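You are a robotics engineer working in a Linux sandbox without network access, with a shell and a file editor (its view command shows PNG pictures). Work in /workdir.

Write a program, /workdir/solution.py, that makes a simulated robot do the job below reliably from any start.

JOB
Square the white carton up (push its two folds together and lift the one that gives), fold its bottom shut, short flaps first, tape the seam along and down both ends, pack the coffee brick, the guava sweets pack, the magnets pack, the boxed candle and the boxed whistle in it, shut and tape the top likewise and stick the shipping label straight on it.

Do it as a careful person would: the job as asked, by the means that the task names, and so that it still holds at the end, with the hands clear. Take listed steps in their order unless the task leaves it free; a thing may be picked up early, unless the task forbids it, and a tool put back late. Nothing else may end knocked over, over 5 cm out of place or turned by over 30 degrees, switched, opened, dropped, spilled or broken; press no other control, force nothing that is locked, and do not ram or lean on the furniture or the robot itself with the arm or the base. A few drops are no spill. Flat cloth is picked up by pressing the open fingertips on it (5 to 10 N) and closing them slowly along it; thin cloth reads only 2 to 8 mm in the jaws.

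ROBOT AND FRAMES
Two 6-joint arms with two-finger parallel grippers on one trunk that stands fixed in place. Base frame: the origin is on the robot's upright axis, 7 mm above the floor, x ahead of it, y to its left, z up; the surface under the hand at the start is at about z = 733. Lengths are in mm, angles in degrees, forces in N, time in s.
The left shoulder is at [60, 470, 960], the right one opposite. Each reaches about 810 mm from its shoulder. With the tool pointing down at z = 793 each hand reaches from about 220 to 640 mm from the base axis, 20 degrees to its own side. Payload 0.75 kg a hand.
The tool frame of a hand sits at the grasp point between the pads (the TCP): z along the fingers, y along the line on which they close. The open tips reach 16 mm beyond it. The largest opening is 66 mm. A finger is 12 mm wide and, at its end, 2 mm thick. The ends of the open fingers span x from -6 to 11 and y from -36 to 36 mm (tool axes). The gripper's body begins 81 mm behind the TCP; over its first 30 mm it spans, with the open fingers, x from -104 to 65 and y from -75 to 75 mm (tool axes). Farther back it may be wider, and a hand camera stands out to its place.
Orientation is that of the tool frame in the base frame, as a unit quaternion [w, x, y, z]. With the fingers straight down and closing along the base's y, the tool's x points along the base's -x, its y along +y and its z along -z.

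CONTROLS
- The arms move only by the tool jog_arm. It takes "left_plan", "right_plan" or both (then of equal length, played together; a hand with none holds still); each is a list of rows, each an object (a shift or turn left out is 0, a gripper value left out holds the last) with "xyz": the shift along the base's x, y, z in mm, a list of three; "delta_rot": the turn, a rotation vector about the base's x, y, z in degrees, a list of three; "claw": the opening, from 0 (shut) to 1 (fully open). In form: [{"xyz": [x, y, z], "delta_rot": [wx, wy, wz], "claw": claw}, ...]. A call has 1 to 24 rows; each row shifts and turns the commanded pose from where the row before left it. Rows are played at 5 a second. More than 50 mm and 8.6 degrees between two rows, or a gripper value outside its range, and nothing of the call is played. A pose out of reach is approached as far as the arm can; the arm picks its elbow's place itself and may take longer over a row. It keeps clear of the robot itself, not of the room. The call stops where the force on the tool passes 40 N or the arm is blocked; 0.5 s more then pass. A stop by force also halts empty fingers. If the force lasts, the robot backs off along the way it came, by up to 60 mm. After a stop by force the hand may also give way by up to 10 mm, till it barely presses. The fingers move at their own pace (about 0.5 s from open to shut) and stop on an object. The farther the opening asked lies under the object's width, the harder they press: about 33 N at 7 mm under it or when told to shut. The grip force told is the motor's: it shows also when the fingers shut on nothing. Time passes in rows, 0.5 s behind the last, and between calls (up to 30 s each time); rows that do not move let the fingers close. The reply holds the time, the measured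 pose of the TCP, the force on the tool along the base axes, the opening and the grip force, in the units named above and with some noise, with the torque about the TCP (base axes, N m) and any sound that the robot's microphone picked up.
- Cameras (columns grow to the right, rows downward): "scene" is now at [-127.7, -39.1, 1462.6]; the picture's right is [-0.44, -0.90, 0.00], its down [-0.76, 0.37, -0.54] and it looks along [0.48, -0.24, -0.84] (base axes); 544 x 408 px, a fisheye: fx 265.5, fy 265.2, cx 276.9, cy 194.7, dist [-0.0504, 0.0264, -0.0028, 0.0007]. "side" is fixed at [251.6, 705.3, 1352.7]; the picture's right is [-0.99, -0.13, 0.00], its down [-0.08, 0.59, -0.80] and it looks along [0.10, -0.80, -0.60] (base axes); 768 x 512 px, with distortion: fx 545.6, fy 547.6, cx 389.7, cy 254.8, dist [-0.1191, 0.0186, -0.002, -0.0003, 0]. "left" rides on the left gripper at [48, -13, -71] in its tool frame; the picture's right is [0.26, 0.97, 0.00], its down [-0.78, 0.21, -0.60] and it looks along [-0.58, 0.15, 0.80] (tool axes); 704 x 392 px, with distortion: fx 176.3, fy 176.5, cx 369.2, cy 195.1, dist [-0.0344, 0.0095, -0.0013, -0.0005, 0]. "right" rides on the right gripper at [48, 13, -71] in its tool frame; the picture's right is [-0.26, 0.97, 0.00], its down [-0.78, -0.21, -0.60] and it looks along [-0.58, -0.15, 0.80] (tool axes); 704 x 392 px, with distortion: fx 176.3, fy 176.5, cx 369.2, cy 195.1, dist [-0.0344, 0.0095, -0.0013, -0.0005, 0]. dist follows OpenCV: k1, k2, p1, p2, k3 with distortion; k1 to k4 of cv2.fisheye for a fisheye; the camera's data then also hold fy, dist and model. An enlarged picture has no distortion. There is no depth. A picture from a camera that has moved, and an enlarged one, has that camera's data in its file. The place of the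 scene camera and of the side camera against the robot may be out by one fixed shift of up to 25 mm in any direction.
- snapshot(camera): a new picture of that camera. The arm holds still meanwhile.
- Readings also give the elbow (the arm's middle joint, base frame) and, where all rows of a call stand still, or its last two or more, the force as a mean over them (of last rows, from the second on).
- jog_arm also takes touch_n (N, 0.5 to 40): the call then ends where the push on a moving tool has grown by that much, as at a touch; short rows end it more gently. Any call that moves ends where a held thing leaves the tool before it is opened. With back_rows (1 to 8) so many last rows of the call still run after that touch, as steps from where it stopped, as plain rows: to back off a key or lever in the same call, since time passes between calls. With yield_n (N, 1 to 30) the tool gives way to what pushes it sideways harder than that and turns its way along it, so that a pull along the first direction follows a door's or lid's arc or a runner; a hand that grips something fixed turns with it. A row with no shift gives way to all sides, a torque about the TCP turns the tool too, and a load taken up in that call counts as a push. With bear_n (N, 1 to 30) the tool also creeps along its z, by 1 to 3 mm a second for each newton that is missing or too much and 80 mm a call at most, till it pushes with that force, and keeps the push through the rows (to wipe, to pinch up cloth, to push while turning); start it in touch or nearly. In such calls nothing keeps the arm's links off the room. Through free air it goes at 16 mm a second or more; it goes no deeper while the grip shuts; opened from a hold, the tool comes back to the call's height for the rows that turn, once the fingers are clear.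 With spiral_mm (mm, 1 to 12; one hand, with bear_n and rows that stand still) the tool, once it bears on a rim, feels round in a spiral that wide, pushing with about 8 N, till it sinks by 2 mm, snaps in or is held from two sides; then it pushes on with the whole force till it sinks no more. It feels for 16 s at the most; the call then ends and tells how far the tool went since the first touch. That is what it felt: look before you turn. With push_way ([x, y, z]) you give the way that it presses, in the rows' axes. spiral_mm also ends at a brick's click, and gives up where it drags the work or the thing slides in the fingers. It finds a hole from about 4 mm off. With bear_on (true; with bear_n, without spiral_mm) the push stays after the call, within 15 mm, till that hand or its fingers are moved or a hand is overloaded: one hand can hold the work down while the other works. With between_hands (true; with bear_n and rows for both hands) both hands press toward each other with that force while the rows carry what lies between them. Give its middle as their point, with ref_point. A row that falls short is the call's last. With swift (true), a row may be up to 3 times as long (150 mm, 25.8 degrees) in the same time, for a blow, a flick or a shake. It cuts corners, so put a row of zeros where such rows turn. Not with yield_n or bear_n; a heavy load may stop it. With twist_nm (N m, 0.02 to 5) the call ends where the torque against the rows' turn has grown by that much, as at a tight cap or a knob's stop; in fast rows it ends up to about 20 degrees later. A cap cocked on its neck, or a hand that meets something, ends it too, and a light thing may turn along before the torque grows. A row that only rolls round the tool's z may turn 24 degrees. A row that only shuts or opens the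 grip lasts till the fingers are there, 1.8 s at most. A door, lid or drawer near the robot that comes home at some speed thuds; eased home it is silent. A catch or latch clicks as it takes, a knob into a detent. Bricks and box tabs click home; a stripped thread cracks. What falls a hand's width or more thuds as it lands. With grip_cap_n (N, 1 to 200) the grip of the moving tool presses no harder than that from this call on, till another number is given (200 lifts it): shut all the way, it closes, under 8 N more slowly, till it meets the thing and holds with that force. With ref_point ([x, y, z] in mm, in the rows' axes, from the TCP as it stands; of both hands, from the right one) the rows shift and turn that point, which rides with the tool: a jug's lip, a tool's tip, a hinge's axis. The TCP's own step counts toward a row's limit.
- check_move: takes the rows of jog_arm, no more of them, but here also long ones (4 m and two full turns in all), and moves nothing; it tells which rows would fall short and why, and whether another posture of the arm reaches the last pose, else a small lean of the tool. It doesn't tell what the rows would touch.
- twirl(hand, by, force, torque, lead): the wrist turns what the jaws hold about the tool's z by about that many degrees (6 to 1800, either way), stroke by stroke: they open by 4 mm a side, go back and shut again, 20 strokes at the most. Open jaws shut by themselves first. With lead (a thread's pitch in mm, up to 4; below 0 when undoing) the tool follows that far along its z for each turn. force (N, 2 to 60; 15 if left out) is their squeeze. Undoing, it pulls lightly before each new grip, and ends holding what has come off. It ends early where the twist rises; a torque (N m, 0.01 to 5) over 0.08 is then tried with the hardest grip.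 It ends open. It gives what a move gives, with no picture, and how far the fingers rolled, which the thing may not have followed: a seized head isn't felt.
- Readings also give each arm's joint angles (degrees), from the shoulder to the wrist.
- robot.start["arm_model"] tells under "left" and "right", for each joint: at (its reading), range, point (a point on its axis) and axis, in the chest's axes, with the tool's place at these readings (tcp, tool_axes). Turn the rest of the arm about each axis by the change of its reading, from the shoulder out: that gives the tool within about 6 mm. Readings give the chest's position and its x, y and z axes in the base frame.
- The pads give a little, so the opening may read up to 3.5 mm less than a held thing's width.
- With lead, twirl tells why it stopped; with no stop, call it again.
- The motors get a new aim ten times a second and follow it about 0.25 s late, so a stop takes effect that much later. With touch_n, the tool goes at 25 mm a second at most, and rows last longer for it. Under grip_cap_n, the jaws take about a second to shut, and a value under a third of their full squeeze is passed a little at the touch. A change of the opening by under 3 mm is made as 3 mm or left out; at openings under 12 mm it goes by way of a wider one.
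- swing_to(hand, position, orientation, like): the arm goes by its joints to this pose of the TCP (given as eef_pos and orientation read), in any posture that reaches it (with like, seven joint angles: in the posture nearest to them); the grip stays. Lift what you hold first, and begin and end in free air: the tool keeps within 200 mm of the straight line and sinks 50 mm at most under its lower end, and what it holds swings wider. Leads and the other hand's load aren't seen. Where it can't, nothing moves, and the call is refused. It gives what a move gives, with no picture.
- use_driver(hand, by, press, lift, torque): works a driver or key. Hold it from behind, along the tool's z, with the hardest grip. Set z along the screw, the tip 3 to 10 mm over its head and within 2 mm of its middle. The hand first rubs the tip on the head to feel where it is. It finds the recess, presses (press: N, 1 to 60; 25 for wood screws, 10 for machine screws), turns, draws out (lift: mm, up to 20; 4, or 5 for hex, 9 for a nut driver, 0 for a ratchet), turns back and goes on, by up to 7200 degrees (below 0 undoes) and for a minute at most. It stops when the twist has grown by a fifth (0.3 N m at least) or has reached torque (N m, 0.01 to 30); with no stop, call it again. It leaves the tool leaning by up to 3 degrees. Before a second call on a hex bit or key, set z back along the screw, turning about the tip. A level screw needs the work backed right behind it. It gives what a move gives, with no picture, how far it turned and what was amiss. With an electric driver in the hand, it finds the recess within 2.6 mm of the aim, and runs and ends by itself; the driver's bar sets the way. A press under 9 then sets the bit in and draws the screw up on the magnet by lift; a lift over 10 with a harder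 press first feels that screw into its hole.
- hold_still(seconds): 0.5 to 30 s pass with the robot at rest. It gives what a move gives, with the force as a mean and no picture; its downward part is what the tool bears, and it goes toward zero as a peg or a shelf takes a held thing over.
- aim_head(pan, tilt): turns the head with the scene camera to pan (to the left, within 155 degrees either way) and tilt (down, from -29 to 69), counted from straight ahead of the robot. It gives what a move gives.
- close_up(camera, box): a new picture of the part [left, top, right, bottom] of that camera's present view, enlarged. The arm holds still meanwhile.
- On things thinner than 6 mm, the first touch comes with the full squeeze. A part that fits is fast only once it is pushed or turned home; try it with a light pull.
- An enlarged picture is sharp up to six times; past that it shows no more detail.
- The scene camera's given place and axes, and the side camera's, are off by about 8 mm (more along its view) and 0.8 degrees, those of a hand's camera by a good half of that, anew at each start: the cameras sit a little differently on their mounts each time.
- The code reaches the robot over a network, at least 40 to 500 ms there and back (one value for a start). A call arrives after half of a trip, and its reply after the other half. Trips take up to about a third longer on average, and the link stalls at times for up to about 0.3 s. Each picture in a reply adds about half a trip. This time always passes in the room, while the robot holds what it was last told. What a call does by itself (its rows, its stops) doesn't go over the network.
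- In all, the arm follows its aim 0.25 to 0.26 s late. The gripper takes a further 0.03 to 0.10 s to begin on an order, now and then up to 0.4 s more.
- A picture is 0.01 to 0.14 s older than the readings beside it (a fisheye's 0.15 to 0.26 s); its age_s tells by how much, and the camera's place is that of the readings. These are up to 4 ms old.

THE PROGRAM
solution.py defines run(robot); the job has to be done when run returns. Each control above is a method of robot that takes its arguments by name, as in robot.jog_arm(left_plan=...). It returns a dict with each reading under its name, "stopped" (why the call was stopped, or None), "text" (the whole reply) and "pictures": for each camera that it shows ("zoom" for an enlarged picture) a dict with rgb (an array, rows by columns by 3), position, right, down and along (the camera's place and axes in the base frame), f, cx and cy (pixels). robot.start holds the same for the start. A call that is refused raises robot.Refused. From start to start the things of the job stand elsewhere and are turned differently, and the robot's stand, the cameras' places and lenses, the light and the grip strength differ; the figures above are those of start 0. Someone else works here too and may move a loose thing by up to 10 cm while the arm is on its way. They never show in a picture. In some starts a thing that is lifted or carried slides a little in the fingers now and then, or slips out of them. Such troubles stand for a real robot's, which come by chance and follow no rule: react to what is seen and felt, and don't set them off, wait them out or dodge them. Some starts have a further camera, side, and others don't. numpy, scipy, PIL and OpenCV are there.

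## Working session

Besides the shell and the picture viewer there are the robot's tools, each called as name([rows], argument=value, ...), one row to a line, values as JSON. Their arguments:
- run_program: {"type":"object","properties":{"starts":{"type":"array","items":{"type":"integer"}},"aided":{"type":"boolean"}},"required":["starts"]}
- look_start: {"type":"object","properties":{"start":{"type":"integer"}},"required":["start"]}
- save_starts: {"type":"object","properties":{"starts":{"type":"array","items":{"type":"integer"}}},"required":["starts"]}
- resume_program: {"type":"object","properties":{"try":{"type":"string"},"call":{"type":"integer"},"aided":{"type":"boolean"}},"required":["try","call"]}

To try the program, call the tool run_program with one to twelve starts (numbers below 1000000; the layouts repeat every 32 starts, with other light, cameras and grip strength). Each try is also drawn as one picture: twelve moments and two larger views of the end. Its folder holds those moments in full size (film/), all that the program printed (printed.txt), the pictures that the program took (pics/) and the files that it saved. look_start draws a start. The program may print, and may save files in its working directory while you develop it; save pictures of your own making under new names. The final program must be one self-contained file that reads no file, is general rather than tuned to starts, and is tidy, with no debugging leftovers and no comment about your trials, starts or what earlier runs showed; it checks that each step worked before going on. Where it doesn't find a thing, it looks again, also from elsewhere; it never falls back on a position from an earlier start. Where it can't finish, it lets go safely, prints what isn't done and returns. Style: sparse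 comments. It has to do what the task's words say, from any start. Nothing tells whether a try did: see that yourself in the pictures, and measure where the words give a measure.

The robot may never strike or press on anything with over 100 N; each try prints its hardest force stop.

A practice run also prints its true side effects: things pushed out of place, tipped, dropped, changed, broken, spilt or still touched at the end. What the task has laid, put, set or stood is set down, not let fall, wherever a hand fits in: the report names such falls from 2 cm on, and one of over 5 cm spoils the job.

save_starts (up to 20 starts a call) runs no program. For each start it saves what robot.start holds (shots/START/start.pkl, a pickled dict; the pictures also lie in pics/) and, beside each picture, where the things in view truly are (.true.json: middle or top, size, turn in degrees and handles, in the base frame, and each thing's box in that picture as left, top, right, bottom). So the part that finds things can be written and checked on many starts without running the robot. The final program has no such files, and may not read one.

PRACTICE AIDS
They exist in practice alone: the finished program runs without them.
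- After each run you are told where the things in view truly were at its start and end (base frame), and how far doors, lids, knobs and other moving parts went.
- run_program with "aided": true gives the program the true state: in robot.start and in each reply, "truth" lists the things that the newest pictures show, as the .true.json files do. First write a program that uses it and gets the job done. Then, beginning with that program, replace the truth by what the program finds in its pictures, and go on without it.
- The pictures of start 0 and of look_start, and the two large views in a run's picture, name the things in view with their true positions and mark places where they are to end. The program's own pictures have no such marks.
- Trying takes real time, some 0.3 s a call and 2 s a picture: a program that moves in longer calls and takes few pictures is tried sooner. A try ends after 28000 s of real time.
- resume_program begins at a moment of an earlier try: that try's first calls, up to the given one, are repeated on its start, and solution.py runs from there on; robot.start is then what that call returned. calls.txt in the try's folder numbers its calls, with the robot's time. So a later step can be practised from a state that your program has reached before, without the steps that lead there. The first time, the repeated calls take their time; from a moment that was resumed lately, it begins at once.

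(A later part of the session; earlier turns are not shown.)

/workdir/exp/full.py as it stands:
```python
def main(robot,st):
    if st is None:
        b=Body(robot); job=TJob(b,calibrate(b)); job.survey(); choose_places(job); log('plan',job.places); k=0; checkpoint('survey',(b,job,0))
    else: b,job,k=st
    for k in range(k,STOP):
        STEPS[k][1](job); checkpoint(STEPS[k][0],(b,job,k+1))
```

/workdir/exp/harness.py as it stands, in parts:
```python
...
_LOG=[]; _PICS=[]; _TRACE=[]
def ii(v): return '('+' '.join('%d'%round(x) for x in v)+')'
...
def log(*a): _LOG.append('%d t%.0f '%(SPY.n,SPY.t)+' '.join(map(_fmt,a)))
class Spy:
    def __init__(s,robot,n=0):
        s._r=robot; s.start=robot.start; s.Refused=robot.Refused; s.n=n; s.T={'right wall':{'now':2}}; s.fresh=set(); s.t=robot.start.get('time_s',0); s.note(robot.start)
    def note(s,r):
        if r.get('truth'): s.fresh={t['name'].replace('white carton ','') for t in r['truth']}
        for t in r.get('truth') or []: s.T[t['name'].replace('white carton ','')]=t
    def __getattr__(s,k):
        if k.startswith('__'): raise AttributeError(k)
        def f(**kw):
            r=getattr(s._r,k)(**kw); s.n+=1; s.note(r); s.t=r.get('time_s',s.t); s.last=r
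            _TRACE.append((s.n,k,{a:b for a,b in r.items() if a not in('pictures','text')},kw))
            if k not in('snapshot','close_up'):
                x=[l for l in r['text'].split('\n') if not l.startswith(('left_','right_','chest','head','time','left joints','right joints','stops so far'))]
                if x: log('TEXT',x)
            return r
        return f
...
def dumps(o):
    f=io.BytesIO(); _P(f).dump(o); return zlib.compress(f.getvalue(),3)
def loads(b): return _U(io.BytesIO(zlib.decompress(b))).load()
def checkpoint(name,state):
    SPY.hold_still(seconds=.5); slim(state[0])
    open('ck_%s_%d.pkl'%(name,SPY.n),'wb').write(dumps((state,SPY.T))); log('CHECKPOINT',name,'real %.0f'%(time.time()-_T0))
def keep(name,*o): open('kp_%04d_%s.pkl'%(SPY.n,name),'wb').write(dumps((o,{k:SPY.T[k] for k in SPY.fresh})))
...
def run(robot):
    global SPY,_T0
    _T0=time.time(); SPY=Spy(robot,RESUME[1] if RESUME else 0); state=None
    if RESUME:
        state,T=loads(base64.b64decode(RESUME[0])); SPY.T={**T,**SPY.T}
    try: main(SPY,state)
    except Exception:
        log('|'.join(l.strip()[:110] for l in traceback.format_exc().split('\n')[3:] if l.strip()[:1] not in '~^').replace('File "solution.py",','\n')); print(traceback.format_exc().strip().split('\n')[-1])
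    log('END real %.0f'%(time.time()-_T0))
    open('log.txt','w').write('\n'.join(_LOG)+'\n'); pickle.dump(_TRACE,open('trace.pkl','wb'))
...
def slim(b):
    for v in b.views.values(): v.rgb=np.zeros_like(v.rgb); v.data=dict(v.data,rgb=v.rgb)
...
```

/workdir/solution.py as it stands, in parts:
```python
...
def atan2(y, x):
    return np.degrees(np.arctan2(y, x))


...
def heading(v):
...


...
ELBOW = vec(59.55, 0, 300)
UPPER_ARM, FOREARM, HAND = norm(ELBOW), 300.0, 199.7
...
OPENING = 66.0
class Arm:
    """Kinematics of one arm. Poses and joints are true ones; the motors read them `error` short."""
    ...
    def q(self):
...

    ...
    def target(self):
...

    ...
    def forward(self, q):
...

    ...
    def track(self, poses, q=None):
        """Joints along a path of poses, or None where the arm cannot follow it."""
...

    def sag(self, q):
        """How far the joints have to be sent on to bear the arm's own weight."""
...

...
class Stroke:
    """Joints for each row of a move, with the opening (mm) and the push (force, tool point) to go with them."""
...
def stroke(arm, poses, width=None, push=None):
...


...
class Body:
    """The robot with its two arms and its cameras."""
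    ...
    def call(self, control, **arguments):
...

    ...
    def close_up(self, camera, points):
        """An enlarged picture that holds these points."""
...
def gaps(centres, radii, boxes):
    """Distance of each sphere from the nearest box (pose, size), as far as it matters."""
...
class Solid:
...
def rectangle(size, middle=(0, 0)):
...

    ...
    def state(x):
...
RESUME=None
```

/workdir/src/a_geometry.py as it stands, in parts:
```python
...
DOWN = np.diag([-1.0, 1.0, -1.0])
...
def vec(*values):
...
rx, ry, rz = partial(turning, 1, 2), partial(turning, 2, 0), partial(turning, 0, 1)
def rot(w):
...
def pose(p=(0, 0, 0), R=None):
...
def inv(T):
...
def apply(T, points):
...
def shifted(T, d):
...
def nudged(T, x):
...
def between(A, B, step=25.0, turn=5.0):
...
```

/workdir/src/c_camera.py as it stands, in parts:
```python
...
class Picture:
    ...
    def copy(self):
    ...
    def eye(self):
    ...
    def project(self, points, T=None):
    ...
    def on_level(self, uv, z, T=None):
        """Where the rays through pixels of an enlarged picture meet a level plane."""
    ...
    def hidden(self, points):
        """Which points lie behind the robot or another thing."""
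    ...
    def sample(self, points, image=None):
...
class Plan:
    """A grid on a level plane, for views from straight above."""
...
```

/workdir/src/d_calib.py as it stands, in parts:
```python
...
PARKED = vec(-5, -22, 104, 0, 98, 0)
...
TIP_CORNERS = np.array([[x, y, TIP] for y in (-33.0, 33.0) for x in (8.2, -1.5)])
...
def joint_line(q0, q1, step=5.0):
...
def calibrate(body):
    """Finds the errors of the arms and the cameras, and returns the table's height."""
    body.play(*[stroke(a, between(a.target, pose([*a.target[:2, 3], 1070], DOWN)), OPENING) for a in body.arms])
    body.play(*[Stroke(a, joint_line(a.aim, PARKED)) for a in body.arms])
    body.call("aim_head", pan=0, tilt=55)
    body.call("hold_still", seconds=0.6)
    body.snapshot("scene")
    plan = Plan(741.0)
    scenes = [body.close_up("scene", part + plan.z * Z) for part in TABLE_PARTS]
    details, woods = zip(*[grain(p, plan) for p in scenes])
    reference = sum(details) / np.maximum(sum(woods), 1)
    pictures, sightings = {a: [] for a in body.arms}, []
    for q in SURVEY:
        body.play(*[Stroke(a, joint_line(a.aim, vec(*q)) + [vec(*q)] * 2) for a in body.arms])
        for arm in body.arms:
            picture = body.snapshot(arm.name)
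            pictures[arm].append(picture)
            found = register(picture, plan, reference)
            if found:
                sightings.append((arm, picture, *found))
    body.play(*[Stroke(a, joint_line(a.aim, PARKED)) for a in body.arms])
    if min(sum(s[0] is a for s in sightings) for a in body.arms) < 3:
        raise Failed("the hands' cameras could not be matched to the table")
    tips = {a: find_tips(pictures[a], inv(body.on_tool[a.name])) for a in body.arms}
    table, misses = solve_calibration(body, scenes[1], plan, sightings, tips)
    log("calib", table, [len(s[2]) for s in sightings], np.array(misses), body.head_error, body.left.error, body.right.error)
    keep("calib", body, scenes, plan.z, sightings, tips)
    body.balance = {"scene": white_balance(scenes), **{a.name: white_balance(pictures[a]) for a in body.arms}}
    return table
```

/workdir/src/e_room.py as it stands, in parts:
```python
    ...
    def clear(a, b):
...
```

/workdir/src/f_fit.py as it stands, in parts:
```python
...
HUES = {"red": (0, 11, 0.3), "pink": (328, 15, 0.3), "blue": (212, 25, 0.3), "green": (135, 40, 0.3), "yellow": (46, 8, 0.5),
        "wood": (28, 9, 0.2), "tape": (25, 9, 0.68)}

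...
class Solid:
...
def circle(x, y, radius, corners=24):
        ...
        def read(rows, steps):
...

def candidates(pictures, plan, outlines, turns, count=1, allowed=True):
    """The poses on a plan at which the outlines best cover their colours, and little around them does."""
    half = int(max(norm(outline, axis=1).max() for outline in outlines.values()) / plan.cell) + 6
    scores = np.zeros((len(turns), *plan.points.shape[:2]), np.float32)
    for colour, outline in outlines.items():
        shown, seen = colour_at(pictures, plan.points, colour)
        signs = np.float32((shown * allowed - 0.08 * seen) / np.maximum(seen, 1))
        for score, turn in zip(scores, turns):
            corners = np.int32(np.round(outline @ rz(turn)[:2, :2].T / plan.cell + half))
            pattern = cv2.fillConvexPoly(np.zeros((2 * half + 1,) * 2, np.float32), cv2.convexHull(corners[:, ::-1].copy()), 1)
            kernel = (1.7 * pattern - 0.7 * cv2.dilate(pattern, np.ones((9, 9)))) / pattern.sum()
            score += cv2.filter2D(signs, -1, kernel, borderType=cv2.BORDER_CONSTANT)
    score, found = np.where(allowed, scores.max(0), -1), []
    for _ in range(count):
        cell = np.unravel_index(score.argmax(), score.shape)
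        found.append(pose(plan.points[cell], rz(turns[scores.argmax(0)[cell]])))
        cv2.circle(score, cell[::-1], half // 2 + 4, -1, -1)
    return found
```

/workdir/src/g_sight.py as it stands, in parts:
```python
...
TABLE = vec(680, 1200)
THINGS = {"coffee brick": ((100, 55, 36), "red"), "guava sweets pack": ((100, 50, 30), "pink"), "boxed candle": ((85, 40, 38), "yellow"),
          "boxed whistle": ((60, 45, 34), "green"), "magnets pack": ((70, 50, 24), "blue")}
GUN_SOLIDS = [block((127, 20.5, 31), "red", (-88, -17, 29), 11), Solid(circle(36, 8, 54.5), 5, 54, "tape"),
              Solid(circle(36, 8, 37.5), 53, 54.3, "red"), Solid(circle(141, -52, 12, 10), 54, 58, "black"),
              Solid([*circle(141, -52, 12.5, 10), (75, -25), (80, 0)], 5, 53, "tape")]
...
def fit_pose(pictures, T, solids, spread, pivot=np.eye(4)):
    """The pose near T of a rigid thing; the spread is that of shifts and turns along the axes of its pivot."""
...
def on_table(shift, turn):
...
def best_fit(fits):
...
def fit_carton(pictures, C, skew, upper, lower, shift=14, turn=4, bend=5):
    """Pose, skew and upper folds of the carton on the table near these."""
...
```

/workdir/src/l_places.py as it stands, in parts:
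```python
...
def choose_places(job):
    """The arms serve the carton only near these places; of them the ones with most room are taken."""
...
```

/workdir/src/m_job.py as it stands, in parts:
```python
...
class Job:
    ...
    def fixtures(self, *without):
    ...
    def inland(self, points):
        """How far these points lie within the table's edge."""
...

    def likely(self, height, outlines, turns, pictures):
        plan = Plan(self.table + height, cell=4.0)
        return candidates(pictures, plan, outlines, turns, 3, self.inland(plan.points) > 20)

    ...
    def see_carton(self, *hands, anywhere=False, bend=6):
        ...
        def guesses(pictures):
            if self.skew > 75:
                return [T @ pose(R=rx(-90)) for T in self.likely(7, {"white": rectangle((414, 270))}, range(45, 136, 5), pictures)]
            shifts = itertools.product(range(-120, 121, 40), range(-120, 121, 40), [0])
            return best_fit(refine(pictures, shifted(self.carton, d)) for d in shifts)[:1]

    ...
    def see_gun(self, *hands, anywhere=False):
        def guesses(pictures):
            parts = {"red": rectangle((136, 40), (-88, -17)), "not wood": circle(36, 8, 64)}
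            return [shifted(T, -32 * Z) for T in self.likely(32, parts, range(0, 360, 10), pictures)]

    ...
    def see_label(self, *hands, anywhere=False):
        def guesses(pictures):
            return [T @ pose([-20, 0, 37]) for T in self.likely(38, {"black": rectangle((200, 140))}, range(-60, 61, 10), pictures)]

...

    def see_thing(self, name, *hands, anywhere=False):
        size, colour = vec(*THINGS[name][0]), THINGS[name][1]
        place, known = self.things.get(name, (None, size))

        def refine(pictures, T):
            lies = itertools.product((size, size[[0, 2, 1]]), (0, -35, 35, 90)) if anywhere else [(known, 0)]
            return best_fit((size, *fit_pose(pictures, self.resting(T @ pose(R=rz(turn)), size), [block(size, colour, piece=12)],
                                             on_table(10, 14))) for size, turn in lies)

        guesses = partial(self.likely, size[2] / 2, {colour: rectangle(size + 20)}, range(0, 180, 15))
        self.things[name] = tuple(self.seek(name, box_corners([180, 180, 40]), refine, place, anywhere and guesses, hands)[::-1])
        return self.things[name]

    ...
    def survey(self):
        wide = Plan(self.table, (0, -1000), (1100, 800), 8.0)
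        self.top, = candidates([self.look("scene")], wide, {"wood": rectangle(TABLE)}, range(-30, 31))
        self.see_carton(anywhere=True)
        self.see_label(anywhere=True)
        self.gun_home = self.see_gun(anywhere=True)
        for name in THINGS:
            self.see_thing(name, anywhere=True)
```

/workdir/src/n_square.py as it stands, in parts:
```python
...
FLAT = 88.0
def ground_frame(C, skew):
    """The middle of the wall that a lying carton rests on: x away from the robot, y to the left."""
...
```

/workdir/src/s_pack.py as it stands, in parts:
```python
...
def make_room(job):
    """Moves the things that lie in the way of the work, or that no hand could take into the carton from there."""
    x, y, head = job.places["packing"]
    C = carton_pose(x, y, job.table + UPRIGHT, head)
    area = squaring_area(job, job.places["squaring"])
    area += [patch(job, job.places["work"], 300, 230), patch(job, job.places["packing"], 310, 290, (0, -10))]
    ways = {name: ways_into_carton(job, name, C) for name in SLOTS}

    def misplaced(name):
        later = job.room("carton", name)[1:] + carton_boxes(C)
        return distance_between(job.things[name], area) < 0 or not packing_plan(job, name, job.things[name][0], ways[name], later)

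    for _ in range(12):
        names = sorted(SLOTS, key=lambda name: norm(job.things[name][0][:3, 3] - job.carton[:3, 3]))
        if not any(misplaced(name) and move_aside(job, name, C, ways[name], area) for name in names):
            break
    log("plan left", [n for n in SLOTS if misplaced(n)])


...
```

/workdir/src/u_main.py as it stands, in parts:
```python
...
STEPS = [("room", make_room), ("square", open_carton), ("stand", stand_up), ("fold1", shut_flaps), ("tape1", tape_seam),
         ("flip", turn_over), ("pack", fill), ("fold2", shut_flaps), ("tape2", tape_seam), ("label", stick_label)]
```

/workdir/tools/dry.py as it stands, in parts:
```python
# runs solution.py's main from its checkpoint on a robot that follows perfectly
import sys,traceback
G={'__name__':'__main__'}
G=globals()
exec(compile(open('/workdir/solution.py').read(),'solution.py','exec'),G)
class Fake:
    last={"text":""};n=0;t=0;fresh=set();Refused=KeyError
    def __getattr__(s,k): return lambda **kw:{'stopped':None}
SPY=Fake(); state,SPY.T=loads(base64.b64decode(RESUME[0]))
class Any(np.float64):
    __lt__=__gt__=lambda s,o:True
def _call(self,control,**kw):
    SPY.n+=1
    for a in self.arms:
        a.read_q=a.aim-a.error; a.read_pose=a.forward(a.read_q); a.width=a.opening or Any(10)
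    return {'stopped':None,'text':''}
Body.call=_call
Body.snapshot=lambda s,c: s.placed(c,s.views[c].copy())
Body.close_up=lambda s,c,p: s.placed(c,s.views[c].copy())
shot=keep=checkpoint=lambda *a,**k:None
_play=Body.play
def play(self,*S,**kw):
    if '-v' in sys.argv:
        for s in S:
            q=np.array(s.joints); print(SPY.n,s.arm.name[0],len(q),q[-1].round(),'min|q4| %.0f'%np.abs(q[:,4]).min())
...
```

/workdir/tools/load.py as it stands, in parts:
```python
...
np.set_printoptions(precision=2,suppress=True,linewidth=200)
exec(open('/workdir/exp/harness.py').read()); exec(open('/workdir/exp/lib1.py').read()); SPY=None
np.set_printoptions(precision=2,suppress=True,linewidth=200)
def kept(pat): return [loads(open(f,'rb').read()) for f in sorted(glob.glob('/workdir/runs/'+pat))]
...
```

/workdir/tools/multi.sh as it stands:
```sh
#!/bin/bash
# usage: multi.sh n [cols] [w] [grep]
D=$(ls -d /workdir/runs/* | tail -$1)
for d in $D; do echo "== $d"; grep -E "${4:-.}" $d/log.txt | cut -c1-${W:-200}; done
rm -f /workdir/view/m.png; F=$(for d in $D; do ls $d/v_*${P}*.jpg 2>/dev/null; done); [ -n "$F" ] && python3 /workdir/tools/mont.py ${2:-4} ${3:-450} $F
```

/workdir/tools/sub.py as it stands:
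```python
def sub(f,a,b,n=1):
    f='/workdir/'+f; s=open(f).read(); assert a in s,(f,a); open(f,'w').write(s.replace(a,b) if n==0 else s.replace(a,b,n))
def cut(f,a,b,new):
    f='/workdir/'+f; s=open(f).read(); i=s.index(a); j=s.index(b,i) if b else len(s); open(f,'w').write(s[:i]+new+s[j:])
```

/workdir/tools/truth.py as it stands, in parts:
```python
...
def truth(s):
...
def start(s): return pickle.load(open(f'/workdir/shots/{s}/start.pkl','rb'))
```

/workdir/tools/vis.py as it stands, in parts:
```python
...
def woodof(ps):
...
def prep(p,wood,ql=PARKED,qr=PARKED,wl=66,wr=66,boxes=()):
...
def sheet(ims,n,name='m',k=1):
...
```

```bash
cd /workdir && W=110 tools/multi.sh 6 4 400 'see_|line|plan' | cut -d' ' -f3- | sed 's/see_thing //' | tr '\n' '|' 
```

```text
|see_carton 63/76 at (306 -122 69) err (7 0 2 0) skew 88 (0 0 0 0) W2? B[0? - 0? 0?] T[0? 0? 0? 0]|see_label 68/68 (6 6 4; -0.0)|see_gun 132/157 (9 7 3; 0.8)|0/0! 14/39! 1/1! 12/24! 4/11! 11/47! FAILED|2212, in main|b=Body(robot); job=TJob(b,calibrate(b)); job.survey(); choose_places(job); log('plan',job.|1273, in survey|self.see_thing(name, anywhere=True)||2189, in f|r=getattr(Job,m)(s,*a,**k); return r||1229, in see_thing|self.things[name] = tuple(self.seek(name, box_corners([180, 180, 40]), refine, place,|1185, in seek|raise Failed(f"the {name} is not to be seen")|<run_path>.Failed: the coffee brick is not t||see_carton 100/117 at (371 -130 93) err (6 4 0 0) skew 88 (0 0 0 0) W2 B[0? 0 0? 0] T[0? 0? 0? 0?]|see_label 66/68 (5 3 0; -0.3)|see_gun 154/168 (6 3 -1; 0.3)|9/31! 0/0! 50/51 coffee br (4 1 -1; -0.1) (55 36)|41/51 guava swe (3 2 -1; 0.0) (50 30)|47/48 boxed can (1 1 1; 1.4) (38 40)|31/36 boxed whi (4 2 -0; 2.4) (45 34)|39/39 magnets p (4 2 -1; -1.1) (50 24)|plan {'squaring': (384, -120, 82), 'work':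 (365, -140, 108.0), 'packing': (345, 21.0, 97)}||2212, in main|b=Body(robot); job=TJob(b,calibrate(b)); job.survey(); choose_places(job); log('plan',job.|609, in calibrate|body.play(*[stroke(a, between(a.target, pose([*a.target[:2, 3], 1070], DOWN)), OPENING|278, in stroke|return Stroke(arm, arm.track(poses), width, push)||266, in __init__|raise Failed(f"the {arm.name} arm does not reach")|<run_path>.Failed: the right arm doe||see_carton 102/115 at (426 -112 88) err (2 3 2 1) skew 88 (0 0 0 0) W2? B[0? 0 0? 0?] T[0? 0? 0? 0?]|see_label 64/68 (2 12 2; 1.6)|see_gun 133/154 (6 12 2; 1.6)|12/41! 43/51 coffee br (-5 2 2; 0.2) (55 36)|47/51 guava swe (-8 3 2; 0.6) (50 30)|47/48 boxed can (-9 6 3; 0.2) (38 40)|34/36 boxed whi (-3 9 2; -1.6) (45 34)|39/39 magnets p (-5 5 2; 1.2) (50 24)|plan {'squaring': (396, -140, 78), 'work': (365, -140, 108.0), 'packing': (335, 15.0, 97)}||see_carton 114/130 at (397 -32 116) err (-5 2 -2 0) skew 88 (0 0 0 0) W2? B[0? 0? 0? 0?] T[0? 0? 0? 0?]|see_label 68/68 (-5 -2 -1; 0.4)|see_gun 141/159 (-6 -0 -2; 1.3)|51/51 coffee br (-5 0 -1; -0.5) (55 36)|51/51 guava swe (-5 -1 -1; -0.9) (50 30)|48/48 boxed can (-7 -2 -0; 0.4) (38 40)|36/36 boxed whi (-5 -1 -1; 0.6) (45 34)|36/38 magnets p (-6 -1 -1; 0.4) (50 24)|plan {'squaring': (381, 0, 78), 'work': (315, -140, 108.0), 'packing': (335, 15.0, 97)}||see_carton 90/106 at (361 -94 72) err (8 -4 0 0) skew 88 (0 0 0 0) W2? B[0? 0? 0? 0?] T[0? 0? 0? 0?]|see_label 68/68 (7 -1 -0; -0.6)|see_gun 142/162 (9 -0 -1; 0.4)|49/51 coffee br (9 -1 -1; -0.1) (55 36)|50/51 guava swe (9 -1 -1; -1.0) (50 30)|48/48 boxed can (8 -1 -1; -0.3) (40 38)|36/36 boxed whi (8 -1 -1; -1.7) (45 34)|35/39 magnets p (9 -2 -1; -0.3) (50 24)|plan {'squaring': (366, 0, 78), 'work': (325, -110, 112.28571428571429), 'packing': (345, 21.0,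 97)}|
```

```bash
cd /workdir && cat > tools/cal.py <<'E'
exec(open('/workdir/tools/vis.py').read())
D=[]
for d in sorted(glob.glob('/workdir/runs/*/kp_*calib.pkl')):
    r=d.split('/')[3]; (b,scenes,z0,S,tips),_=kept(r+'/kp_*calib.pkl')[0]; ck=glob.glob(f'/workdir/runs/{r}/ck_survey*')
    if not ck or r=='083_start6': continue
    (b2,job,_),T=loads(open(ck[0],'rb').read())
    mine=np.array([job.things[n][0][:3,3] for n in THINGS]+[job.label[:3,3],apply(job.gun,29*Z)]); true=np.array([T[n]['centre'] for n in [*THINGS,'shipping label','red tape gun']])
    sc=scenes[1]; uv=sc.project(mine,nudged(sc.read_pose,b.head_error)); zt=np.mean([T[n]['centre'][2]-THINGS[n][0][2]/2 for n in THINGS])
    S=[(a,p,px[::len(px)//30],sc.project(P[::len(px)//30])) for a,p,px,P in S]
    D.append((r,b,sc,z0,S,tips,uv,true,zt))
spread=np.r_[[20]*3,[1]*3,30,np.tile([1,.7,.7,2,1.5,2,4,4,4,.35,.35,.35],2)]
def misses(d,x,c,truthw,flex):
    r,b,sc,z0,S,tips,uv,true,zt=d; own={a:x[7+12*k:19+12*k] for k,a in enumerate(b.arms)}; mount={a:nudged(b.on_tool[a.name],own[a][6:]) for a in b.arms}; H=nudged(sc.read_pose,x[:6]); out=[]
    for a,p,px,ins in S:
        out.append(.5*(p.project(sc.on_level(ins,z0+x[6],H),flex(a,p.read_q,own[a][:6],c)@mount[a])-px).ravel())
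    for a,t in tips.items():
        if t is not None: out.append(2*(b.views[a.name].project(TIP_CORNERS,mount[a])-t).ravel())
    e=(sc.on_level(uv,true[:,2:]+z0+x[6]-zt,H)-true)
    return np.concatenate(out+[x/spread,truthw*e.ravel()]),e
def solve(d,c,truthw,flex,x0=np.zeros(31)):
    s=least_squares(lambda x:misses(d,x,c,truthw,flex)[0],x0,loss='soft_l1',f_scale=1,x_scale=spread,ftol=1e-4); return s
def shared(flex,n):
    c=np.zeros(n); X0=[np.zeros(31)]*len(D)
    for it in range(2):
        A,B=[],[]; each=[]
        for i,d in enumerate(D):
            s=solve(d,c,2,flex,X0[i]); X0[i]=s.x; r0=misses(d,s.x,c,2,flex)[0]; w=(1+r0**2)**-.5
            J=np.array([(misses(d,s.x+e*1e-3,c,2,flex)[0]-r0)*1e3*w for e in np.eye(31)]).T; K=np.array([(misses(d,s.x,c+e*1e-3,2,flex)[0]-r0)*1e3*w for e in np.eye(n)]).T
            Q=np.linalg.qr(J)[0]; A.append(K-Q@(Q.T@K)); B.append(r0*w-Q@(Q.T@(r0*w))); each.append((s.cost,c-np.linalg.lstsq(A[-1],B[-1])[0]))
        c=c-np.linalg.lstsq(np.vstack(A),np.concatenate(B))[0]
    for d,e in zip(D,each): print(d[0],'%.0f'%e[0],e[1])
    print('shared',c); return c
def free(flex,c):
    for d in D:
        s=solve(d,c,0,flex); e=misses(d,s.x,c,0,flex)[1]; s2=solve(d,c,2,flex,s.x); print(d[0],'cost %.0f with truth %.0f'%(s.cost,s2.cost),'mean err',e.mean(0),'max',np.abs(e).max(0))
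if __name__=='__main__':
    flex=lambda a,q,e,c: a.forward(q+e+a.sag(q)*np.r_[0,c])
    free(flex,np.zeros(5)); free(flex,shared(flex,5))
E
time python3 tools/cal.py
```

```text
084_start11 cost 23 with truth 39 mean err [ 4.06  2.23 -0.77] max [5.77 3.29 0.77]
084_start22 cost 44 with truth 120 mean err [-3.39  7.07  2.42] max [ 8.64 12.26  2.42]
084_start3 cost 22 with truth 60 mean err [-5.44 -0.91 -1.26] max [5.99 1.87 1.26]
084_start7 cost 28 with truth 91 mean err [ 8.23 -0.85 -0.59] max [8.68 1.68 0.59]
084_start11 38 [-0.23 -0.23 -0.32 -0.47  0.38]
084_start22 119 [ 0.23 -0.32 -0.12  0.72  0.22]
084_start3 60 [ 0.33 -0.51  0.39  2.39 -0.42]
084_start7 90 [-0.44  0.39 -0.52 -1.59  0.42]
shared [-0.01 -0.12 -0.14  0.27  0.19]
084_start11 cost 23 with truth 38 mean err [ 3.98  1.97 -0.94] max [5.76 2.71 0.94]
084_start22 cost 43 with truth 118 mean err [-3.37  7.06  2.29] max [ 8.6  12.06  2.29]
084_start3 cost 23 with truth 60 mean err [-5.32 -0.92 -1.4 ] max [5.87 1.97 1.4 ]
084_start7 cost 27 with truth 90 mean err [ 8.32 -0.87 -0.78] max [8.7  1.57 0.78]
real	0m30.706s
user	0m45.880s
sys	0m0.243s
```

```bash
cd /workdir && cat > /tmp/c.py <<'E'
__name__='x'
exec(open('/workdir/tools/cal.py').read())
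def base(a,q,e,c):
    k=0 if a.side>0 else 5; return pose(a.shoulder+c[k:k+3],rot([*c[k+3:k+5],0]))@pose(-a.shoulder)@a.forward(q+e)
def gain(a,q,e,c):
    k=0 if a.side>0 else 6; return a.forward(q+e+(q-[30,10,100,0,60,0])*c[k:k+6]/100)
def sag(a,q,e,c):
    k=0 if a.side>0 else 5; return a.forward(q+e+a.sag(q)*np.r_[0,c[k:k+5]])
for name,flex,sp in(('shift',base,np.tile([10,10,10,1e-3,1e-3],2)),('base',base,np.tile([10,10,10,1,1],2)),('gain',gain,np.full(12,2.)),('sag',sag,np.full(10,1.))):
  for d in D:
    s=least_squares(lambda x:np.r_[misses(d,x[:31],x[31:],2,flex)[0],x[31:]/sp],np.zeros(31+len(sp)),loss='soft_l1',x_scale=np.r_[spread,sp],ftol=1e-4)
    print(name,d[0][4:],'%.0f'%s.cost,s.x[31:].round(1), *([s.x[7:13].round(1),s.x[19:25].round(1)] if name=='base' else []))
E
python3 /tmp/c.py
```

```text
shift start11 29 [-2.7  0.   1.2  0.  -0.  -4.9 -1.8  1.6  0.   0. ]
shift start22 55 [10.9  1.7 -3.5 -0.   0.  -8.4  0.2  0.1  0.   0. ]
shift start3 29 [ 4.5 -0.4  0.9  0.  -0.   6.3  0.2  1.4  0.   0. ]
shift start7 30 [-9.   1.2  1.2  0.  -0.  -7.9 -0.2  0.7  0.   0. ]
base start11 28 [-3.2 -0.2  0.7  0.1 -0.1 -5.  -1.9  1.6  0.1  0. ] [ 0.4 -0.1  0.2 -1.1 -1.4 -0.1] [-0.9 -0.1  0.3  2.4 -1.7 -3. ]
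base start22 43 [12.7  2.1 -1.1 -0.2  0.6 -6.7  0.3  1.9  0.   0.6] [-1.  -0.4 -0.4  2.7  4.1 -0.2] [-0.6 -0.3 -0.2  1.  -1.7 -4.2]
base start3 26 [ 3.9 -1.5  0.2  0.4  0.1  6.5 -0.2  1.3  0.2 -0. ] [ 0.6 -0.1 -0.3 -2.1  1.5  0.8] [-0.1  0.2 -0.  -0.2  2.   0.4]
base start7 28 [-9.5  0.1  0.9  0.4  0.1 -7.7 -0.3  0.7  0.   0.1] [ 0.9  0.1 -0.3 -2.3 -2.7  0.4] [-0.4 -0.1  0.   0.7 -1.9  2.3]
gain start11 32 [ 0.5  0.8  0.2 -0.1  0.   0.   1.2  1.  -0.1 -0.2 -0.3  0. ]
gain start22 71 [-1.1 -0.5  0.8  0.2  1.  -0.1  1.7  0.6  0.1 -0.4  0.1 -0. ]
gain start3 43 [-0.7  0.2  0.3  0.   0.1  0.  -0.7  0.   0.6  0.4  0.8 -0. ]
gain start7 56 [ 1.3  0.8 -0.4 -0.5 -0.3 -0.   1.3  1.3  0.1 -0.3 -0.3  0. ]
sag start11 36 [-0.2 -0.3 -0.3 -0.2  0.3 -0.4 -0.8 -0.4 -0.6  0.3]
sag start22 103 [ 0.7  0.2  0.4  2.7  0.2 -0.1 -0.9 -0.8 -1.2  0.7]
sag start3 49 [ 0.2  0.1  0.   1.1 -0.4  0.4  0.3  0.7  2.3 -0.5]
sag start7 76 [-0.7 -0.2 -0.8 -1.   0.4 -0.5 -0.1 -0.6 -1.8  0.8]
```

```bash
cd /workdir && cat > /tmp/c.py <<'E'
exec(open('/workdir/tools/load.py').read())
for r in('084_start22','084_start7','084_start3','080_start22','082_start22'):
    T=[x[2] for x in pickle.load(open(f'runs/{r}/trace.pkl','rb')) if 'chest position' in x[2]]
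    print(r,[(t['chest position'],t['chest axes'][0]) for t in (T[0],T[-1])])
for r in('084_start22','084_start7','078_start22','080_start22'):
    print([(t['centre'],t['yaw']) for x in pickle.load(open(f'runs/{r}/trace.pkl','rb')) for t in x[2].get('truth',[]) if t['name']=='shipping label'][::20])
print([start(s)['chest position'][0] for s in range(32)])
E
python3 /tmp/c.py
```

```text
084_start22 [([0.0, -0.1, 959.8], [1.0, 0.0, 0.0]), ([0.0, -0.1, 959.8], [1.0, 0.0, 0.0])]
084_start7 [([-0.1, -0.0, 960.1], [1.0, 0.0, 0.0]), ([-0.1, -0.0, 960.1], [1.0, 0.0, 0.0])]
084_start3 [([-0.0, 0.1, 960.0], [1.0, 0.0, 0.0]), ([-0.0, 0.1, 960.0], [1.0, 0.0, 0.0])]
080_start22 [([0.0, -0.1, 959.8], [1.0, 0.0, 0.0]), ([0.0, -0.1, 959.8], [1.0, 0.0, 0.0])]
082_start22 [([0.0, -0.1, 959.8], [1.0, 0.0, 0.0]), ([0.0, -0.1, 959.8], [1.0, 0.0, 0.0])]
[([666.0, -241.0, 811.0], -82.0), ([666.0, -241.0, 811.0], -82.0), ([666.0, -241.0, 811.0], -82.0)]
[([532.0, -239.0, 821.0], -97.0), ([532.0, -239.0, 821.0], -97.0), ([532.0, -239.0, 821.0], -97.0)]
[([666.0, -241.0, 811.0], -82.0), ([666.0, -241.0, 811.0], -82.0), ([666.0, -241.0, 811.0], -82.0), ([666.0, -241.0, 811.0], -82.0), ([666.0, -241.0, 811.0], -82.0)]
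[([666.0, -241.0, 811.0], -82.0), ([666.0, -241.0, 811.0], -82.0), ([666.0, -241.0, 811.0], -82.0), ([666.0, -241.0, 811.0], -82.0), ([666.0, -241.0, 811.0], -82.0), ([666.0, -241.0, 811.0], -82.0), ([666.0, -241.0, 811.0], -82.0)]
[0.1, 0.1, -0.1, -0.0, 0.1, 0.1, -0.2, -0.1, -0.0, 0.1, -0.0, -0.0, 0.2, 0.1, -0.0, -0.0, 0.1, 0.0, 0.0, 0.0, -0.2, -0.0, 0.0, 0.2, 0.1, 0.0, -0.0, -0.1, 0.1, -0.0, -0.1, 0.0]
```

```bash
cd /workdir && cat > /tmp/c.py <<'E'
__name__='x'
exec(open('/workdir/tools/cal.py').read())
def gen(a,q,e,c):
    c=c[:13] if a.side>0 else c[13:]; q=q+e; s=-a.side
    T=pose(a.shoulder+c[0]*X,rz(s*q[0])@rx(c[1]))@pose([c[9],c[10],0],ry(q[1])@rz(c[2])@rx(c[3]))@pose(ELBOW+c[4]*Z,ry(q[2])@rx(c[5])@rz(s*q[3]))@pose((FOREARM+c[6])*Z,rx(c[11])@ry(q[4])@rx(c[7])@rz(s*q[5]))@pose((HAND+c[8])*Z)
    return T
for k,(name,v) in enumerate((('x',10),('sh rx',2),('up rz',2),('up rx',2),('up len',10),('el rx',2),('fore len',10),('wr rx',2),('hand',10),('sh x',10),('sh y',10))):
  out=[]
  for d in D:
    def full(x): c=np.zeros(26); c[[k,13+k]]=x; return c
    s=least_squares(lambda x:np.r_[misses(d,x[:31],full(x[31:]),2,gen)[0],x[31:]/v],np.zeros(33),loss='soft_l1',x_scale=np.r_[spread,v,v],ftol=1e-3)
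    out+=['%.0f'%s.cost,s.x[31:].round(1)]
  print(name,*out)
E
time python3 /tmp/c.py
```

```text
x 30 [-2.4 -5.5] 60 [ 9.6 -8. ] 30 [4.6 6.6] 31 [-9.1 -7.8]
sh rx 37 [ 0.1 -0.5] 110 [-0.5  0.5] 58 [0.1 0.2] 89 [ 0.3 -0.2]
up rz 37 [ 0.6 -0.5] 117 [-0.9  0.2] 57 [0.3 0.8] 87 [ 1.1 -0.6]
up rx 38 [ 0.  -0.3] 113 [-0.2  0.3] 58 [0.1 0.1] 91 [ 0.1 -0. ]
up len 38 [0.1 1.8] 119 [ 0.9 -0.6] 55 [1.4 3. ] 89 [-2.7 -0.6]
el rx 38 [0.1 0. ] 111 [-0.1 -0.5] 59 [-0.   0.1] 90 [ 0.2 -0.1]
fore len 35 [-1.1 -3.4] 104 [ 5.7 -1.6] 54 [1.9 2.3] 78 [-4.1 -2.4]
wr rx 39 [0.1 0. ] 119 [-0.2 -0.1] 59 [ 0.1 -0.1] 90 [0.2 0. ]
hand 34 [-1.3 -2. ] 114 [ 2.3 -1.5] 57 [-0.6  1.5] 81 [-2.3 -2.3]
sh x 35 [-2.4 -4.7] 107 [ 9.7 -1.7] 50 [3.4 5.2] 79 [-6.9 -3.8]
sh y 36 [-1.2  2.8] 113 [4.  0.5] 57 [-0.6 -2. ] 86 [-2.8  1.6]
real	0m47.023s
user	1m20.148s
sys	0m0.213s
```

```bash
cd /workdir; cat > /tmp/g.py <<'E'
exec(open('/workdir/tools/vis.py').read())
for s in range(32):
    st=start(s)
    for n in('left','right'):
        a=Arm(n,st)
        if a.track(between(a.target,pose([*a.target[:2,3],1070],DOWN))) is None or a.target[2,3]<1000: print(s,n,ii(a.q),ii(a.target[:3,3]),end='; ')
ims=[]
(before,looks),T=kept('084_start0/kp_*see_thing*')[0]; job=loads(before)[0]
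plan=Plan(job.table+18,(0,-800),(900,700),2.); p=job.overview[0]; q=job.overview[1]
v=np.maximum(p.sample(plan.points),q.sample(plan.points))[...,::-1].copy(); v[p.hidden(plan.points)]//=2; v[np.abs(job.inland(plan.points))<2]=255
ims=[v[::-1,::-1].copy()]+[p.rgb[...,::-1] for c,p in looks[3:5]]
sheet(ims,3,k=.7)
E
python3 /tmp/g.py; ls -la runs/084_start3/ck*
```

```text
4 left (14 7 95 0 79 14) (435 375 989); 4 right (-21 4 101 0 77 -21) (398 -600 976); 5 left (12 2 103 0 75 12) (411 395 977); 5 right (56 35 47 0 99 56) (351 -44 1012); 8 left (43 18 82 0 81 43) (383 169 979); 10 right (56 36 42 0 102 56) (351 -44 1026); 13 left (27 12 86 0 83 27) (429 281 999); 13 right (56 38 38 0 105 56) (352 -38 1030); 14 left (-37 5 103 0 75 -37) (349 688 965); 14 right (-49 3 98 0 81 -49) (299 -743 997); 15 left (41 10 94 0 77 41) (362 210 976); 15 right (52 19 77 0 86 52) (335 -116 998); 17 left (37 14 86 0 82 37) (397 215 991); 18 left (-55 4 101 0 78 -55) (268 767 982); 18 right (56 34 59 0 88 55) (350 -46 958); 19 right (56 38 53 0 90 56) (352 -31 958); 20 left (29 0 102 0 78 29) (368 300 996); 20 right (64 40 32 0 108 64) (289 0 1040); 21 right (56 35 44 0 101 55) (351 -46 1025); 22 right (43 19 80 0 82 43) (385 -162 976); 24 right (53 24 71 0 86 53) (342 -89 982); 26 right (63 39 31 0 111 63) (290 -11 1060); 28 left (-31 4 102 0 76 -31) (370 658 974); 29 left (23 -3 107 0 77 23) (367 342 991); 29 right (57 40 48 0 93 57) (352 -20 959); 30 right (43 16 83 0 81 43) (379 -177 983); 31 left (42 15 85 0 81 42) (377 182 985); -rw-r--r-- 1 agent agent 4326473 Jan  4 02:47 runs/084_start3/ck_survey_46.pkl
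```

View /workdir/view/m.png

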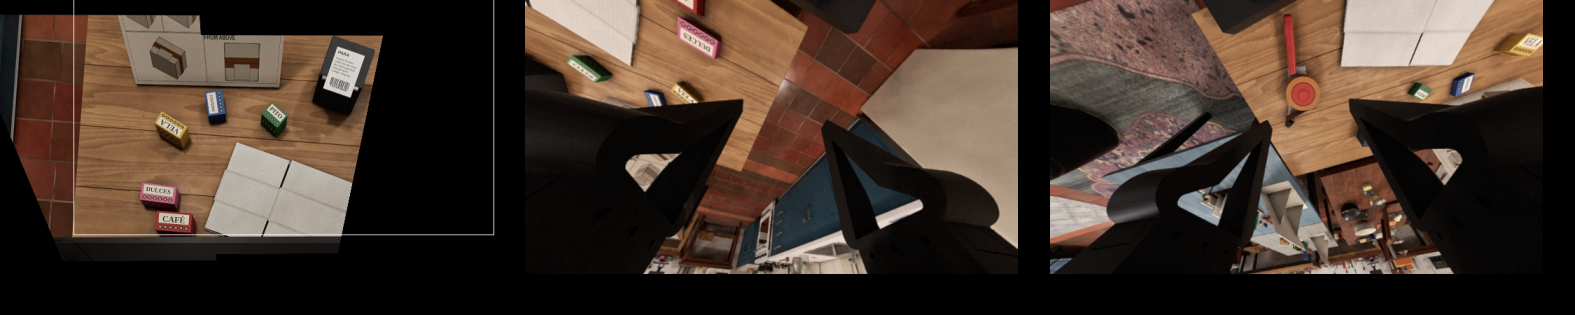

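```bash
cd /workdir && python3 - <<'E'
exec(open('/workdir/tools/sub.py').read())
sub('src/d_calib.py','''    body.play(*[stroke(a, between(a.target, pose([*a.target[:2, 3], 1070], DOWN)), OPENING) for a in body.arms])
    body.play(*[Stroke(a, joint_line(a.aim, PARKED)) for a in body.arms])''','''    body.play(*[Stroke(a, joint_line(a.aim, PARKED), OPENING) for a in body.arms])''')
sub('src/f_fit.py','count=1, allowed=True):','count=1, allowed=True, share=0.08):')
sub('src/f_fit.py','0.08 * seen)','share * seen)')
sub('src/f_fit.py','"wood": (28, 9, 0.2)','"wood": (28, 9, 0.28)')
sub('src/m_job.py','range(-30, 31))','range(-30, 31), share=0.5)')
sub('src/m_job.py','def likely(self, height,','def likely(self, name, height,')
sub('src/m_job.py','''        return candidates(pictures, plan, outlines, turns, 3, self.inland(plan.points) > 20)''','''        free = np.minimum(self.inland(plan.points), gaps(plan.points, 0, self.fixtures(name))) > 12
        return candidates(pictures, plan, outlines, turns, 3, free)''')
sub('src/m_job.py','self.likely(7, {"white": rectangle((414, 270))}, range(45, 136, 5), pictures)]','self.likely("carton", 7, outline, range(45, 136, 5), pictures)]')
sub('src/m_job.py','''            if self.skew > 75:
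''','''            if self.skew > 75:
                outline = {"white": rectangle((414, 270))}
''')
sub('src/m_job.py','self.likely(32,','self.likely("tape gun", 32,')
sub('src/m_job.py','''            return [T @ pose([-20, 0, 37]) for T in self.likely(38, {"black": rectangle((200, 140))},''','''            feeder = {"black": rectangle((200, 140))}
            return [T @ pose([-20, 0, 37]) for T in self.likely("label", 38, feeder,''')
sub('src/m_job.py','partial(self.likely, size','partial(self.likely, name, size')
sub('src/m_job.py','''            lies = itertools.product((size, size[[0, 2, 1]]), (0, -35, 35, 90)) if anywhere else [(known, 0)]''','''            sides = [size] + [size[[0, 2, 1]]] * int(size[1] > size[2] + 5)
            lies = itertools.product(sides, (0, -35, 35, 90)) if anywhere else [(known, 0)]''')
# harness: gauge
sub('exp/harness.py',"""        for t in r.get('truth') or []: s.T[t['name'].replace('white carton ','')]=t""","""        for t in r.get('truth') or []: s.T[t['name'].replace('white carton ','')]=gauged(t,s.T.get('gauge',{}).get('T',np.eye(4)))""")
sub('exp/harness.py',"class Spy:","""def gauged(t,G):
    t=dict(t)
    for k in('centre','pivot','handles'):
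        if k in t: t[k]=apply(G,t[k]).round(1).tolist()
    if 'yaw' in t: t['yaw']=round(float(t['yaw']+heading(G[:3,0])),1)
    return t
def gauge(job):
    A=np.array([job.things[n][0][:3,3] for n in THINGS]+[job.label[:3,3],apply(job.gun,29*Z)]); B=np.array([SPY.T[n]['centre'] for n in [*THINGS,'shipping label','red tape gun']])
    a,b=A-A.mean(0),B-B.mean(0); M=rz(atan2(np.cross(b,a)[:,2].sum(),(a*b)[:,:2].sum())); G=pose(A.mean(0)-M@B.mean(0),M)
    SPY.T={k:gauged(t,G) for k,t in SPY.T.items()}; SPY.T['gauge']={'T':G}; log('gauge',G[:3,3],heading(M[:,0]),'worst',np.abs(apply(G,B)-A).max())
class Spy:""")
sub('exp/harness.py',"slim(state[0])\n","slim(state[0]); state[1].overview=[]\n")
sub('exp/harness.py',"    log('END real","    SPY.close_up(camera='scene',box=[0,0,40,30]); log('END real")
sub('exp/full.py',"job.survey();","job.survey(); gauge(job);")
open('/workdir/tools/dry.py','w').write('''# runs solution.py's main from its checkpoint on a robot that follows perfectly
import sys,traceback
exec(compile(open('/workdir/solution.py').read(),'solution.py','exec'),globals())
exec(open('/workdir/tools/fake.py').read())
SPY=Fake(); state,SPY.T=loads(base64.b64decode(RESUME[0]))
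try: main(SPY,state); print('dry ok',SPY.n,'calls',*[l for l in _LOG if '-v' in sys.argv and('easiest' in l or 'plan' in l)],sep='\\n ')
except Exception:
    print(''.join(l[:200] for l in traceback.format_exc().splitlines(True)[3:] if l.strip()[:1] not in '~^')); print(*[l for l in _LOG[:-1] if 'easiest' in l or 'plan' in l][-3:],_LOG[-1:],sep='\\n'); open('/workdir/solution.py','w').write('def run(robot): print("dry run failed")\\nraise SystemExit\\n(')
''')
open('/workdir/tools/fake.py','w').write('''class Fake:
    last={"text":""};n=0;t=0;fresh=set();Refused=KeyError
    def __getattr__(s,k): return lambda **kw:{'stopped':None}
class Any(np.float64):
    def __lt__(s,o): return o>3
    def __gt__(s,o): return True
def _call(self,control,**kw):
    SPY.n+=1
    for a in self.arms:
        a.read_q=a.aim-a.error; a.read_pose=a.forward(a.read_q); a.width=a.opening or Any(10)
    return {'stopped':None,'text':'heard rip snap'}
Body.call=_call
def _seek(s,name,span,refine,expected,*a,**k): SPY.n+=1; return [expected,s.skew,s.upper] if name=='carton' else [s.things[name][1],expected] if a and name in s.things else [expected]
Job.seek=_seek
for _m in list(vars(TJob)):
    if _m.startswith('see_'): delattr(TJob,_m)
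for _m in list(globals()):
    if _m.startswith('trace_') or _m in('shot','keep','checkpoint'): globals()[_m]=lambda *a,**k:None
''')
E
cat tools/layouts.py; python3 - <<'E'
exec(open('/workdir/tools/load.py').read())
for s in range(32):
    T=truth(s); m=[k for k in [*THINGS,'red tape gun','shipping label','white carton inside'] if k not in T]
    if m: print(s,m,end=' ')
E
```

```text
exec(open('/workdir/tools/load.py').read())
def rect(c,yaw,x0,x1,y0,y1): return apply(pose([c[0],c[1],0],rz(yaw)),[[x0,y0,0],[x1,y0,0],[x1,y1,0],[x0,y1,0]])
k=.19
def px(P): return np.int32(np.c_[(560-P[:,1])*k,(860-P[:,0])*k])
ims=[]
for s in range(32):
    T=truth(s); im=np.full((int(760*k),int(1260*k),3),255,np.uint8)
    for x in range(200,900,200): cv2.polylines(im,[px(vec([x,-900],[x,900]))],0,(220,220,220))
    for y in range(-600,600,200): cv2.polylines(im,[px(vec([0,y],[900,y]))],0,(220,220,220) if y else (150,150,150))
    for n,t in T.items():
        if n=='white carton': cv2.polylines(im,[px(rect(t['centre'],t['yaw']+90,-136,136,-294,124))],1,(0,0,0))
        elif n=='shipping label': cv2.fillPoly(im,[px(rect(t['centre'],t['yaw']+90,-32,88,-60,60))],(60,60,60)); cv2.polylines(im,[px(rect(t['centre'],t['yaw']+90,-57,57,-38,38))],1,(255,0,0))
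        elif n=='red tape gun':
            for r in((-152,-20,-28,-6),(-18,90,-46,62),(90,153,-64,-27)): cv2.fillPoly(im,[px(rect(t['centre'],t['yaw'],*r))],(0,0,255))
        elif 'carton' not in n: a,b=t['size'][:2]; cv2.fillPoly(im,[px(rect(t['centre'],t['yaw'],-a/2,a/2,-b/2,b/2))],(0,160,0))
    cv2.putText(im,str(s),(2,12),0,.45,(0,0,0)); im[-1]=0; im[:,-1]=0; ims.append(im)
cv2.imwrite('/workdir/view/m.png',np.vstack([np.hstack(ims[i:i+8]) for i in range(0,32,8)]))
0 ['red tape gun'] 1 ['red tape gun'] 2 ['red tape gun'] 3 ['red tape gun'] 5 ['red tape gun'] 7 ['red tape gun'] 8 ['red tape gun'] 9 ['red tape gun'] 10 ['red tape gun'] 11 ['red tape gun'] 12 ['red tape gun'] 13 ['red tape gun'] 15 ['red tape gun'] 16 ['red tape gun'] 17 ['red tape gun'] 18 ['red tape gun'] 19 ['red tape gun'] 20 ['red tape gun'] 21 ['red tape gun'] 22 ['red tape gun'] 23 ['red tape gun'] 24 ['red tape gun'] 25 ['red tape gun'] 26 ['red tape gun'] 27 ['red tape gun'] 28 ['red tape gun'] 29 ['red tape gun'] 30 ['red tape gun'] 31 ['red tape gun'] 
```

```bash
cd /workdir && cat > tools/mkjobs.py <<'E'
exec(open('/workdir/tools/vis.py').read())
out={}
for s in range(32):
    st=start(s); b=Body(type('R',(),{'start':st})); p=b.views['scene']; prep(p,woodof([p]),b.left.q,b.right.q); T=truth(s); table=T['coffee brick']['centre'][2]-18; job=Job(b,table)
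    job.top,=candidates([p],Plan(table,(0,-1000),(1100,800),8.),{'wood':rectangle(TABLE)},range(-30,31,2),share=.5)
    t=T['white carton inside']; C=pose([*t['centre'][:2],table],rz(t['yaw']+90)) if 'white carton' not in T else None
    t=T.get('white carton') or {'centre':[276,-119,741],'yaw':-112}
    F=pose([*t['centre'][:2],table],rz(t['yaw']+90)); C=F@inv(ground_frame(np.eye(4),FLAT))
    C1=fit_carton([p],C,FLAT,np.zeros(4),np.zeros(4))[0]; d=(C[:3,3]-C1[:3,3])*[1,1,0]
    plan=Plan(table+32,cell=4.); Gs=candidates([p],plan,{"red": rectangle((136, 40), (-88, -17)), "not wood": circle(36, 8, 64)},range(-50,51,10),3,(job.inland(plan.points)>12)&(plan.points[...,1]<T['shipping label']['centre'][1]-70))
    G,f,n=best_fit(fit_pose([p],shifted(G,-32*Z),GUN_SOLIDS,on_table(12,6)) for G in Gs)
    l=T['shipping label']; out[s]=dict(table=table,top=shifted(job.top,d),carton=C,gun=shifted(G,d),gun_home=shifted(G,d),label=pose(l['centre'],rz(l['yaw']+90)),things={k:(pose(T[k]['centre'],rz(T[k]['yaw'])),vec(*THINGS[k][0])) for k in THINGS})
    print(s,ii([*G[:2,3]+d[:2],heading(G[:3,0])]),'%.1f'%(f/n),ii([*job.top[:2,3],heading(job.top[:3,0])]),end='; ')
pickle.dump(out,open('/workdir/shots/jobs.pkl','wb'))
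E
python3 tools/mkjobs.py; cat > tools/dryall.py <<'E'
import os; os.environ['OMP_NUM_THREADS']=os.environ['OPENBLAS_NUM_THREADS']='1'
exec(open('/workdir/tools/load.py').read()); exec(open('/workdir/tools/fake.py').read())
J=pickle.load(open('/workdir/shots/jobs.pkl','rb')); V='-v' in sys.argv
def mk(s):
    global SPY
    SPY=Fake(); SPY.T={}; _LOG.clear(); b=Body(type('R',(),{'start':start(s)}))
    for a in b.arms: a.aim=PARKED
    b.call('x'); job=Job(b,0); vars(job).update(pickle.loads(pickle.dumps(J[s]))); choose_places(job); return job
def one(s):
    job=mk(s); t0=time.time(); out=''
    for name,f in STEPS[:int(os.environ.get('STOP',99))]:
        n=len(_LOG); t1=time.time()
        try: f(job)
        except Exception as e:
            fr=[x for x in traceback.extract_tb(e.__traceback__)[1:] if not isinstance(e,Failed) or x.filename[13]>'m']; out+=f' FAIL {name}: {e!r} '+'>'.join(f'{x.name}:{x.lineno}' for x in fr[-3:]); break
        finally:
            low=[float(re.search(r'\) (-?[\d.]+) \(',l)[1]) for l in _LOG[n:] if 'easiest' in l]; k=sum('aside' in l for l in _LOG[n:])
            if low and min(low)<-2: out+=' %s%.0f'%(name,min(low))
            if k: out+=f' {name}+{k}'
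            if time.time()-t1>15: out+=' %s %.0fs'%(name,time.time()-t1)
    return f'{s}: {SPY.n}c'+out+''.join(l[l.index(' ['):] for l in _LOG if 'plan left' in l and '[]' not in l)+V*('\n'+str(job.places)+'\n'+'\n'.join(l for l in _LOG if 'easiest' in l or 'plan' in l))
import re,multiprocessing
if __name__=='__main__':
    with multiprocessing.Pool(2) as P:
        for r in P.imap(one,[int(a) for a in sys.argv[1:] if a!='-v'] or range(32)): print(r,flush=True)
E
time python3 tools/dryall.py 0 1 2 3 4 22
```

```text
0 (344 -511 -20) 1.0 (456 -136 14); 1 (480 -390 11) 1.0 (624 -72 0); Traceback (most recent call last):
  File "/workdir/tools/mkjobs.py", line 6, in <module>
    t=T['white carton inside']; C=pose([*t['centre'][:2],table],rz(t['yaw']+90)) if 'white carton' not in T else None
                                         ~^^^^^^^^^^
KeyError: 'centre'
Traceback (most recent call last):
  File "/workdir/tools/dryall.py", line 3, in <module>
    J=pickle.load(open('/workdir/shots/jobs.pkl','rb')); V='-v' in sys.argv
                  ~~~~^^^^^^^^^^^^^^^^^^^^^^^^^^^^^^^^
FileNotFoundError: [Errno 2] No such file or directory: '/workdir/shots/jobs.pkl'

real	0m0.698s
user	0m0.596s
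sys	0m0.078s
```

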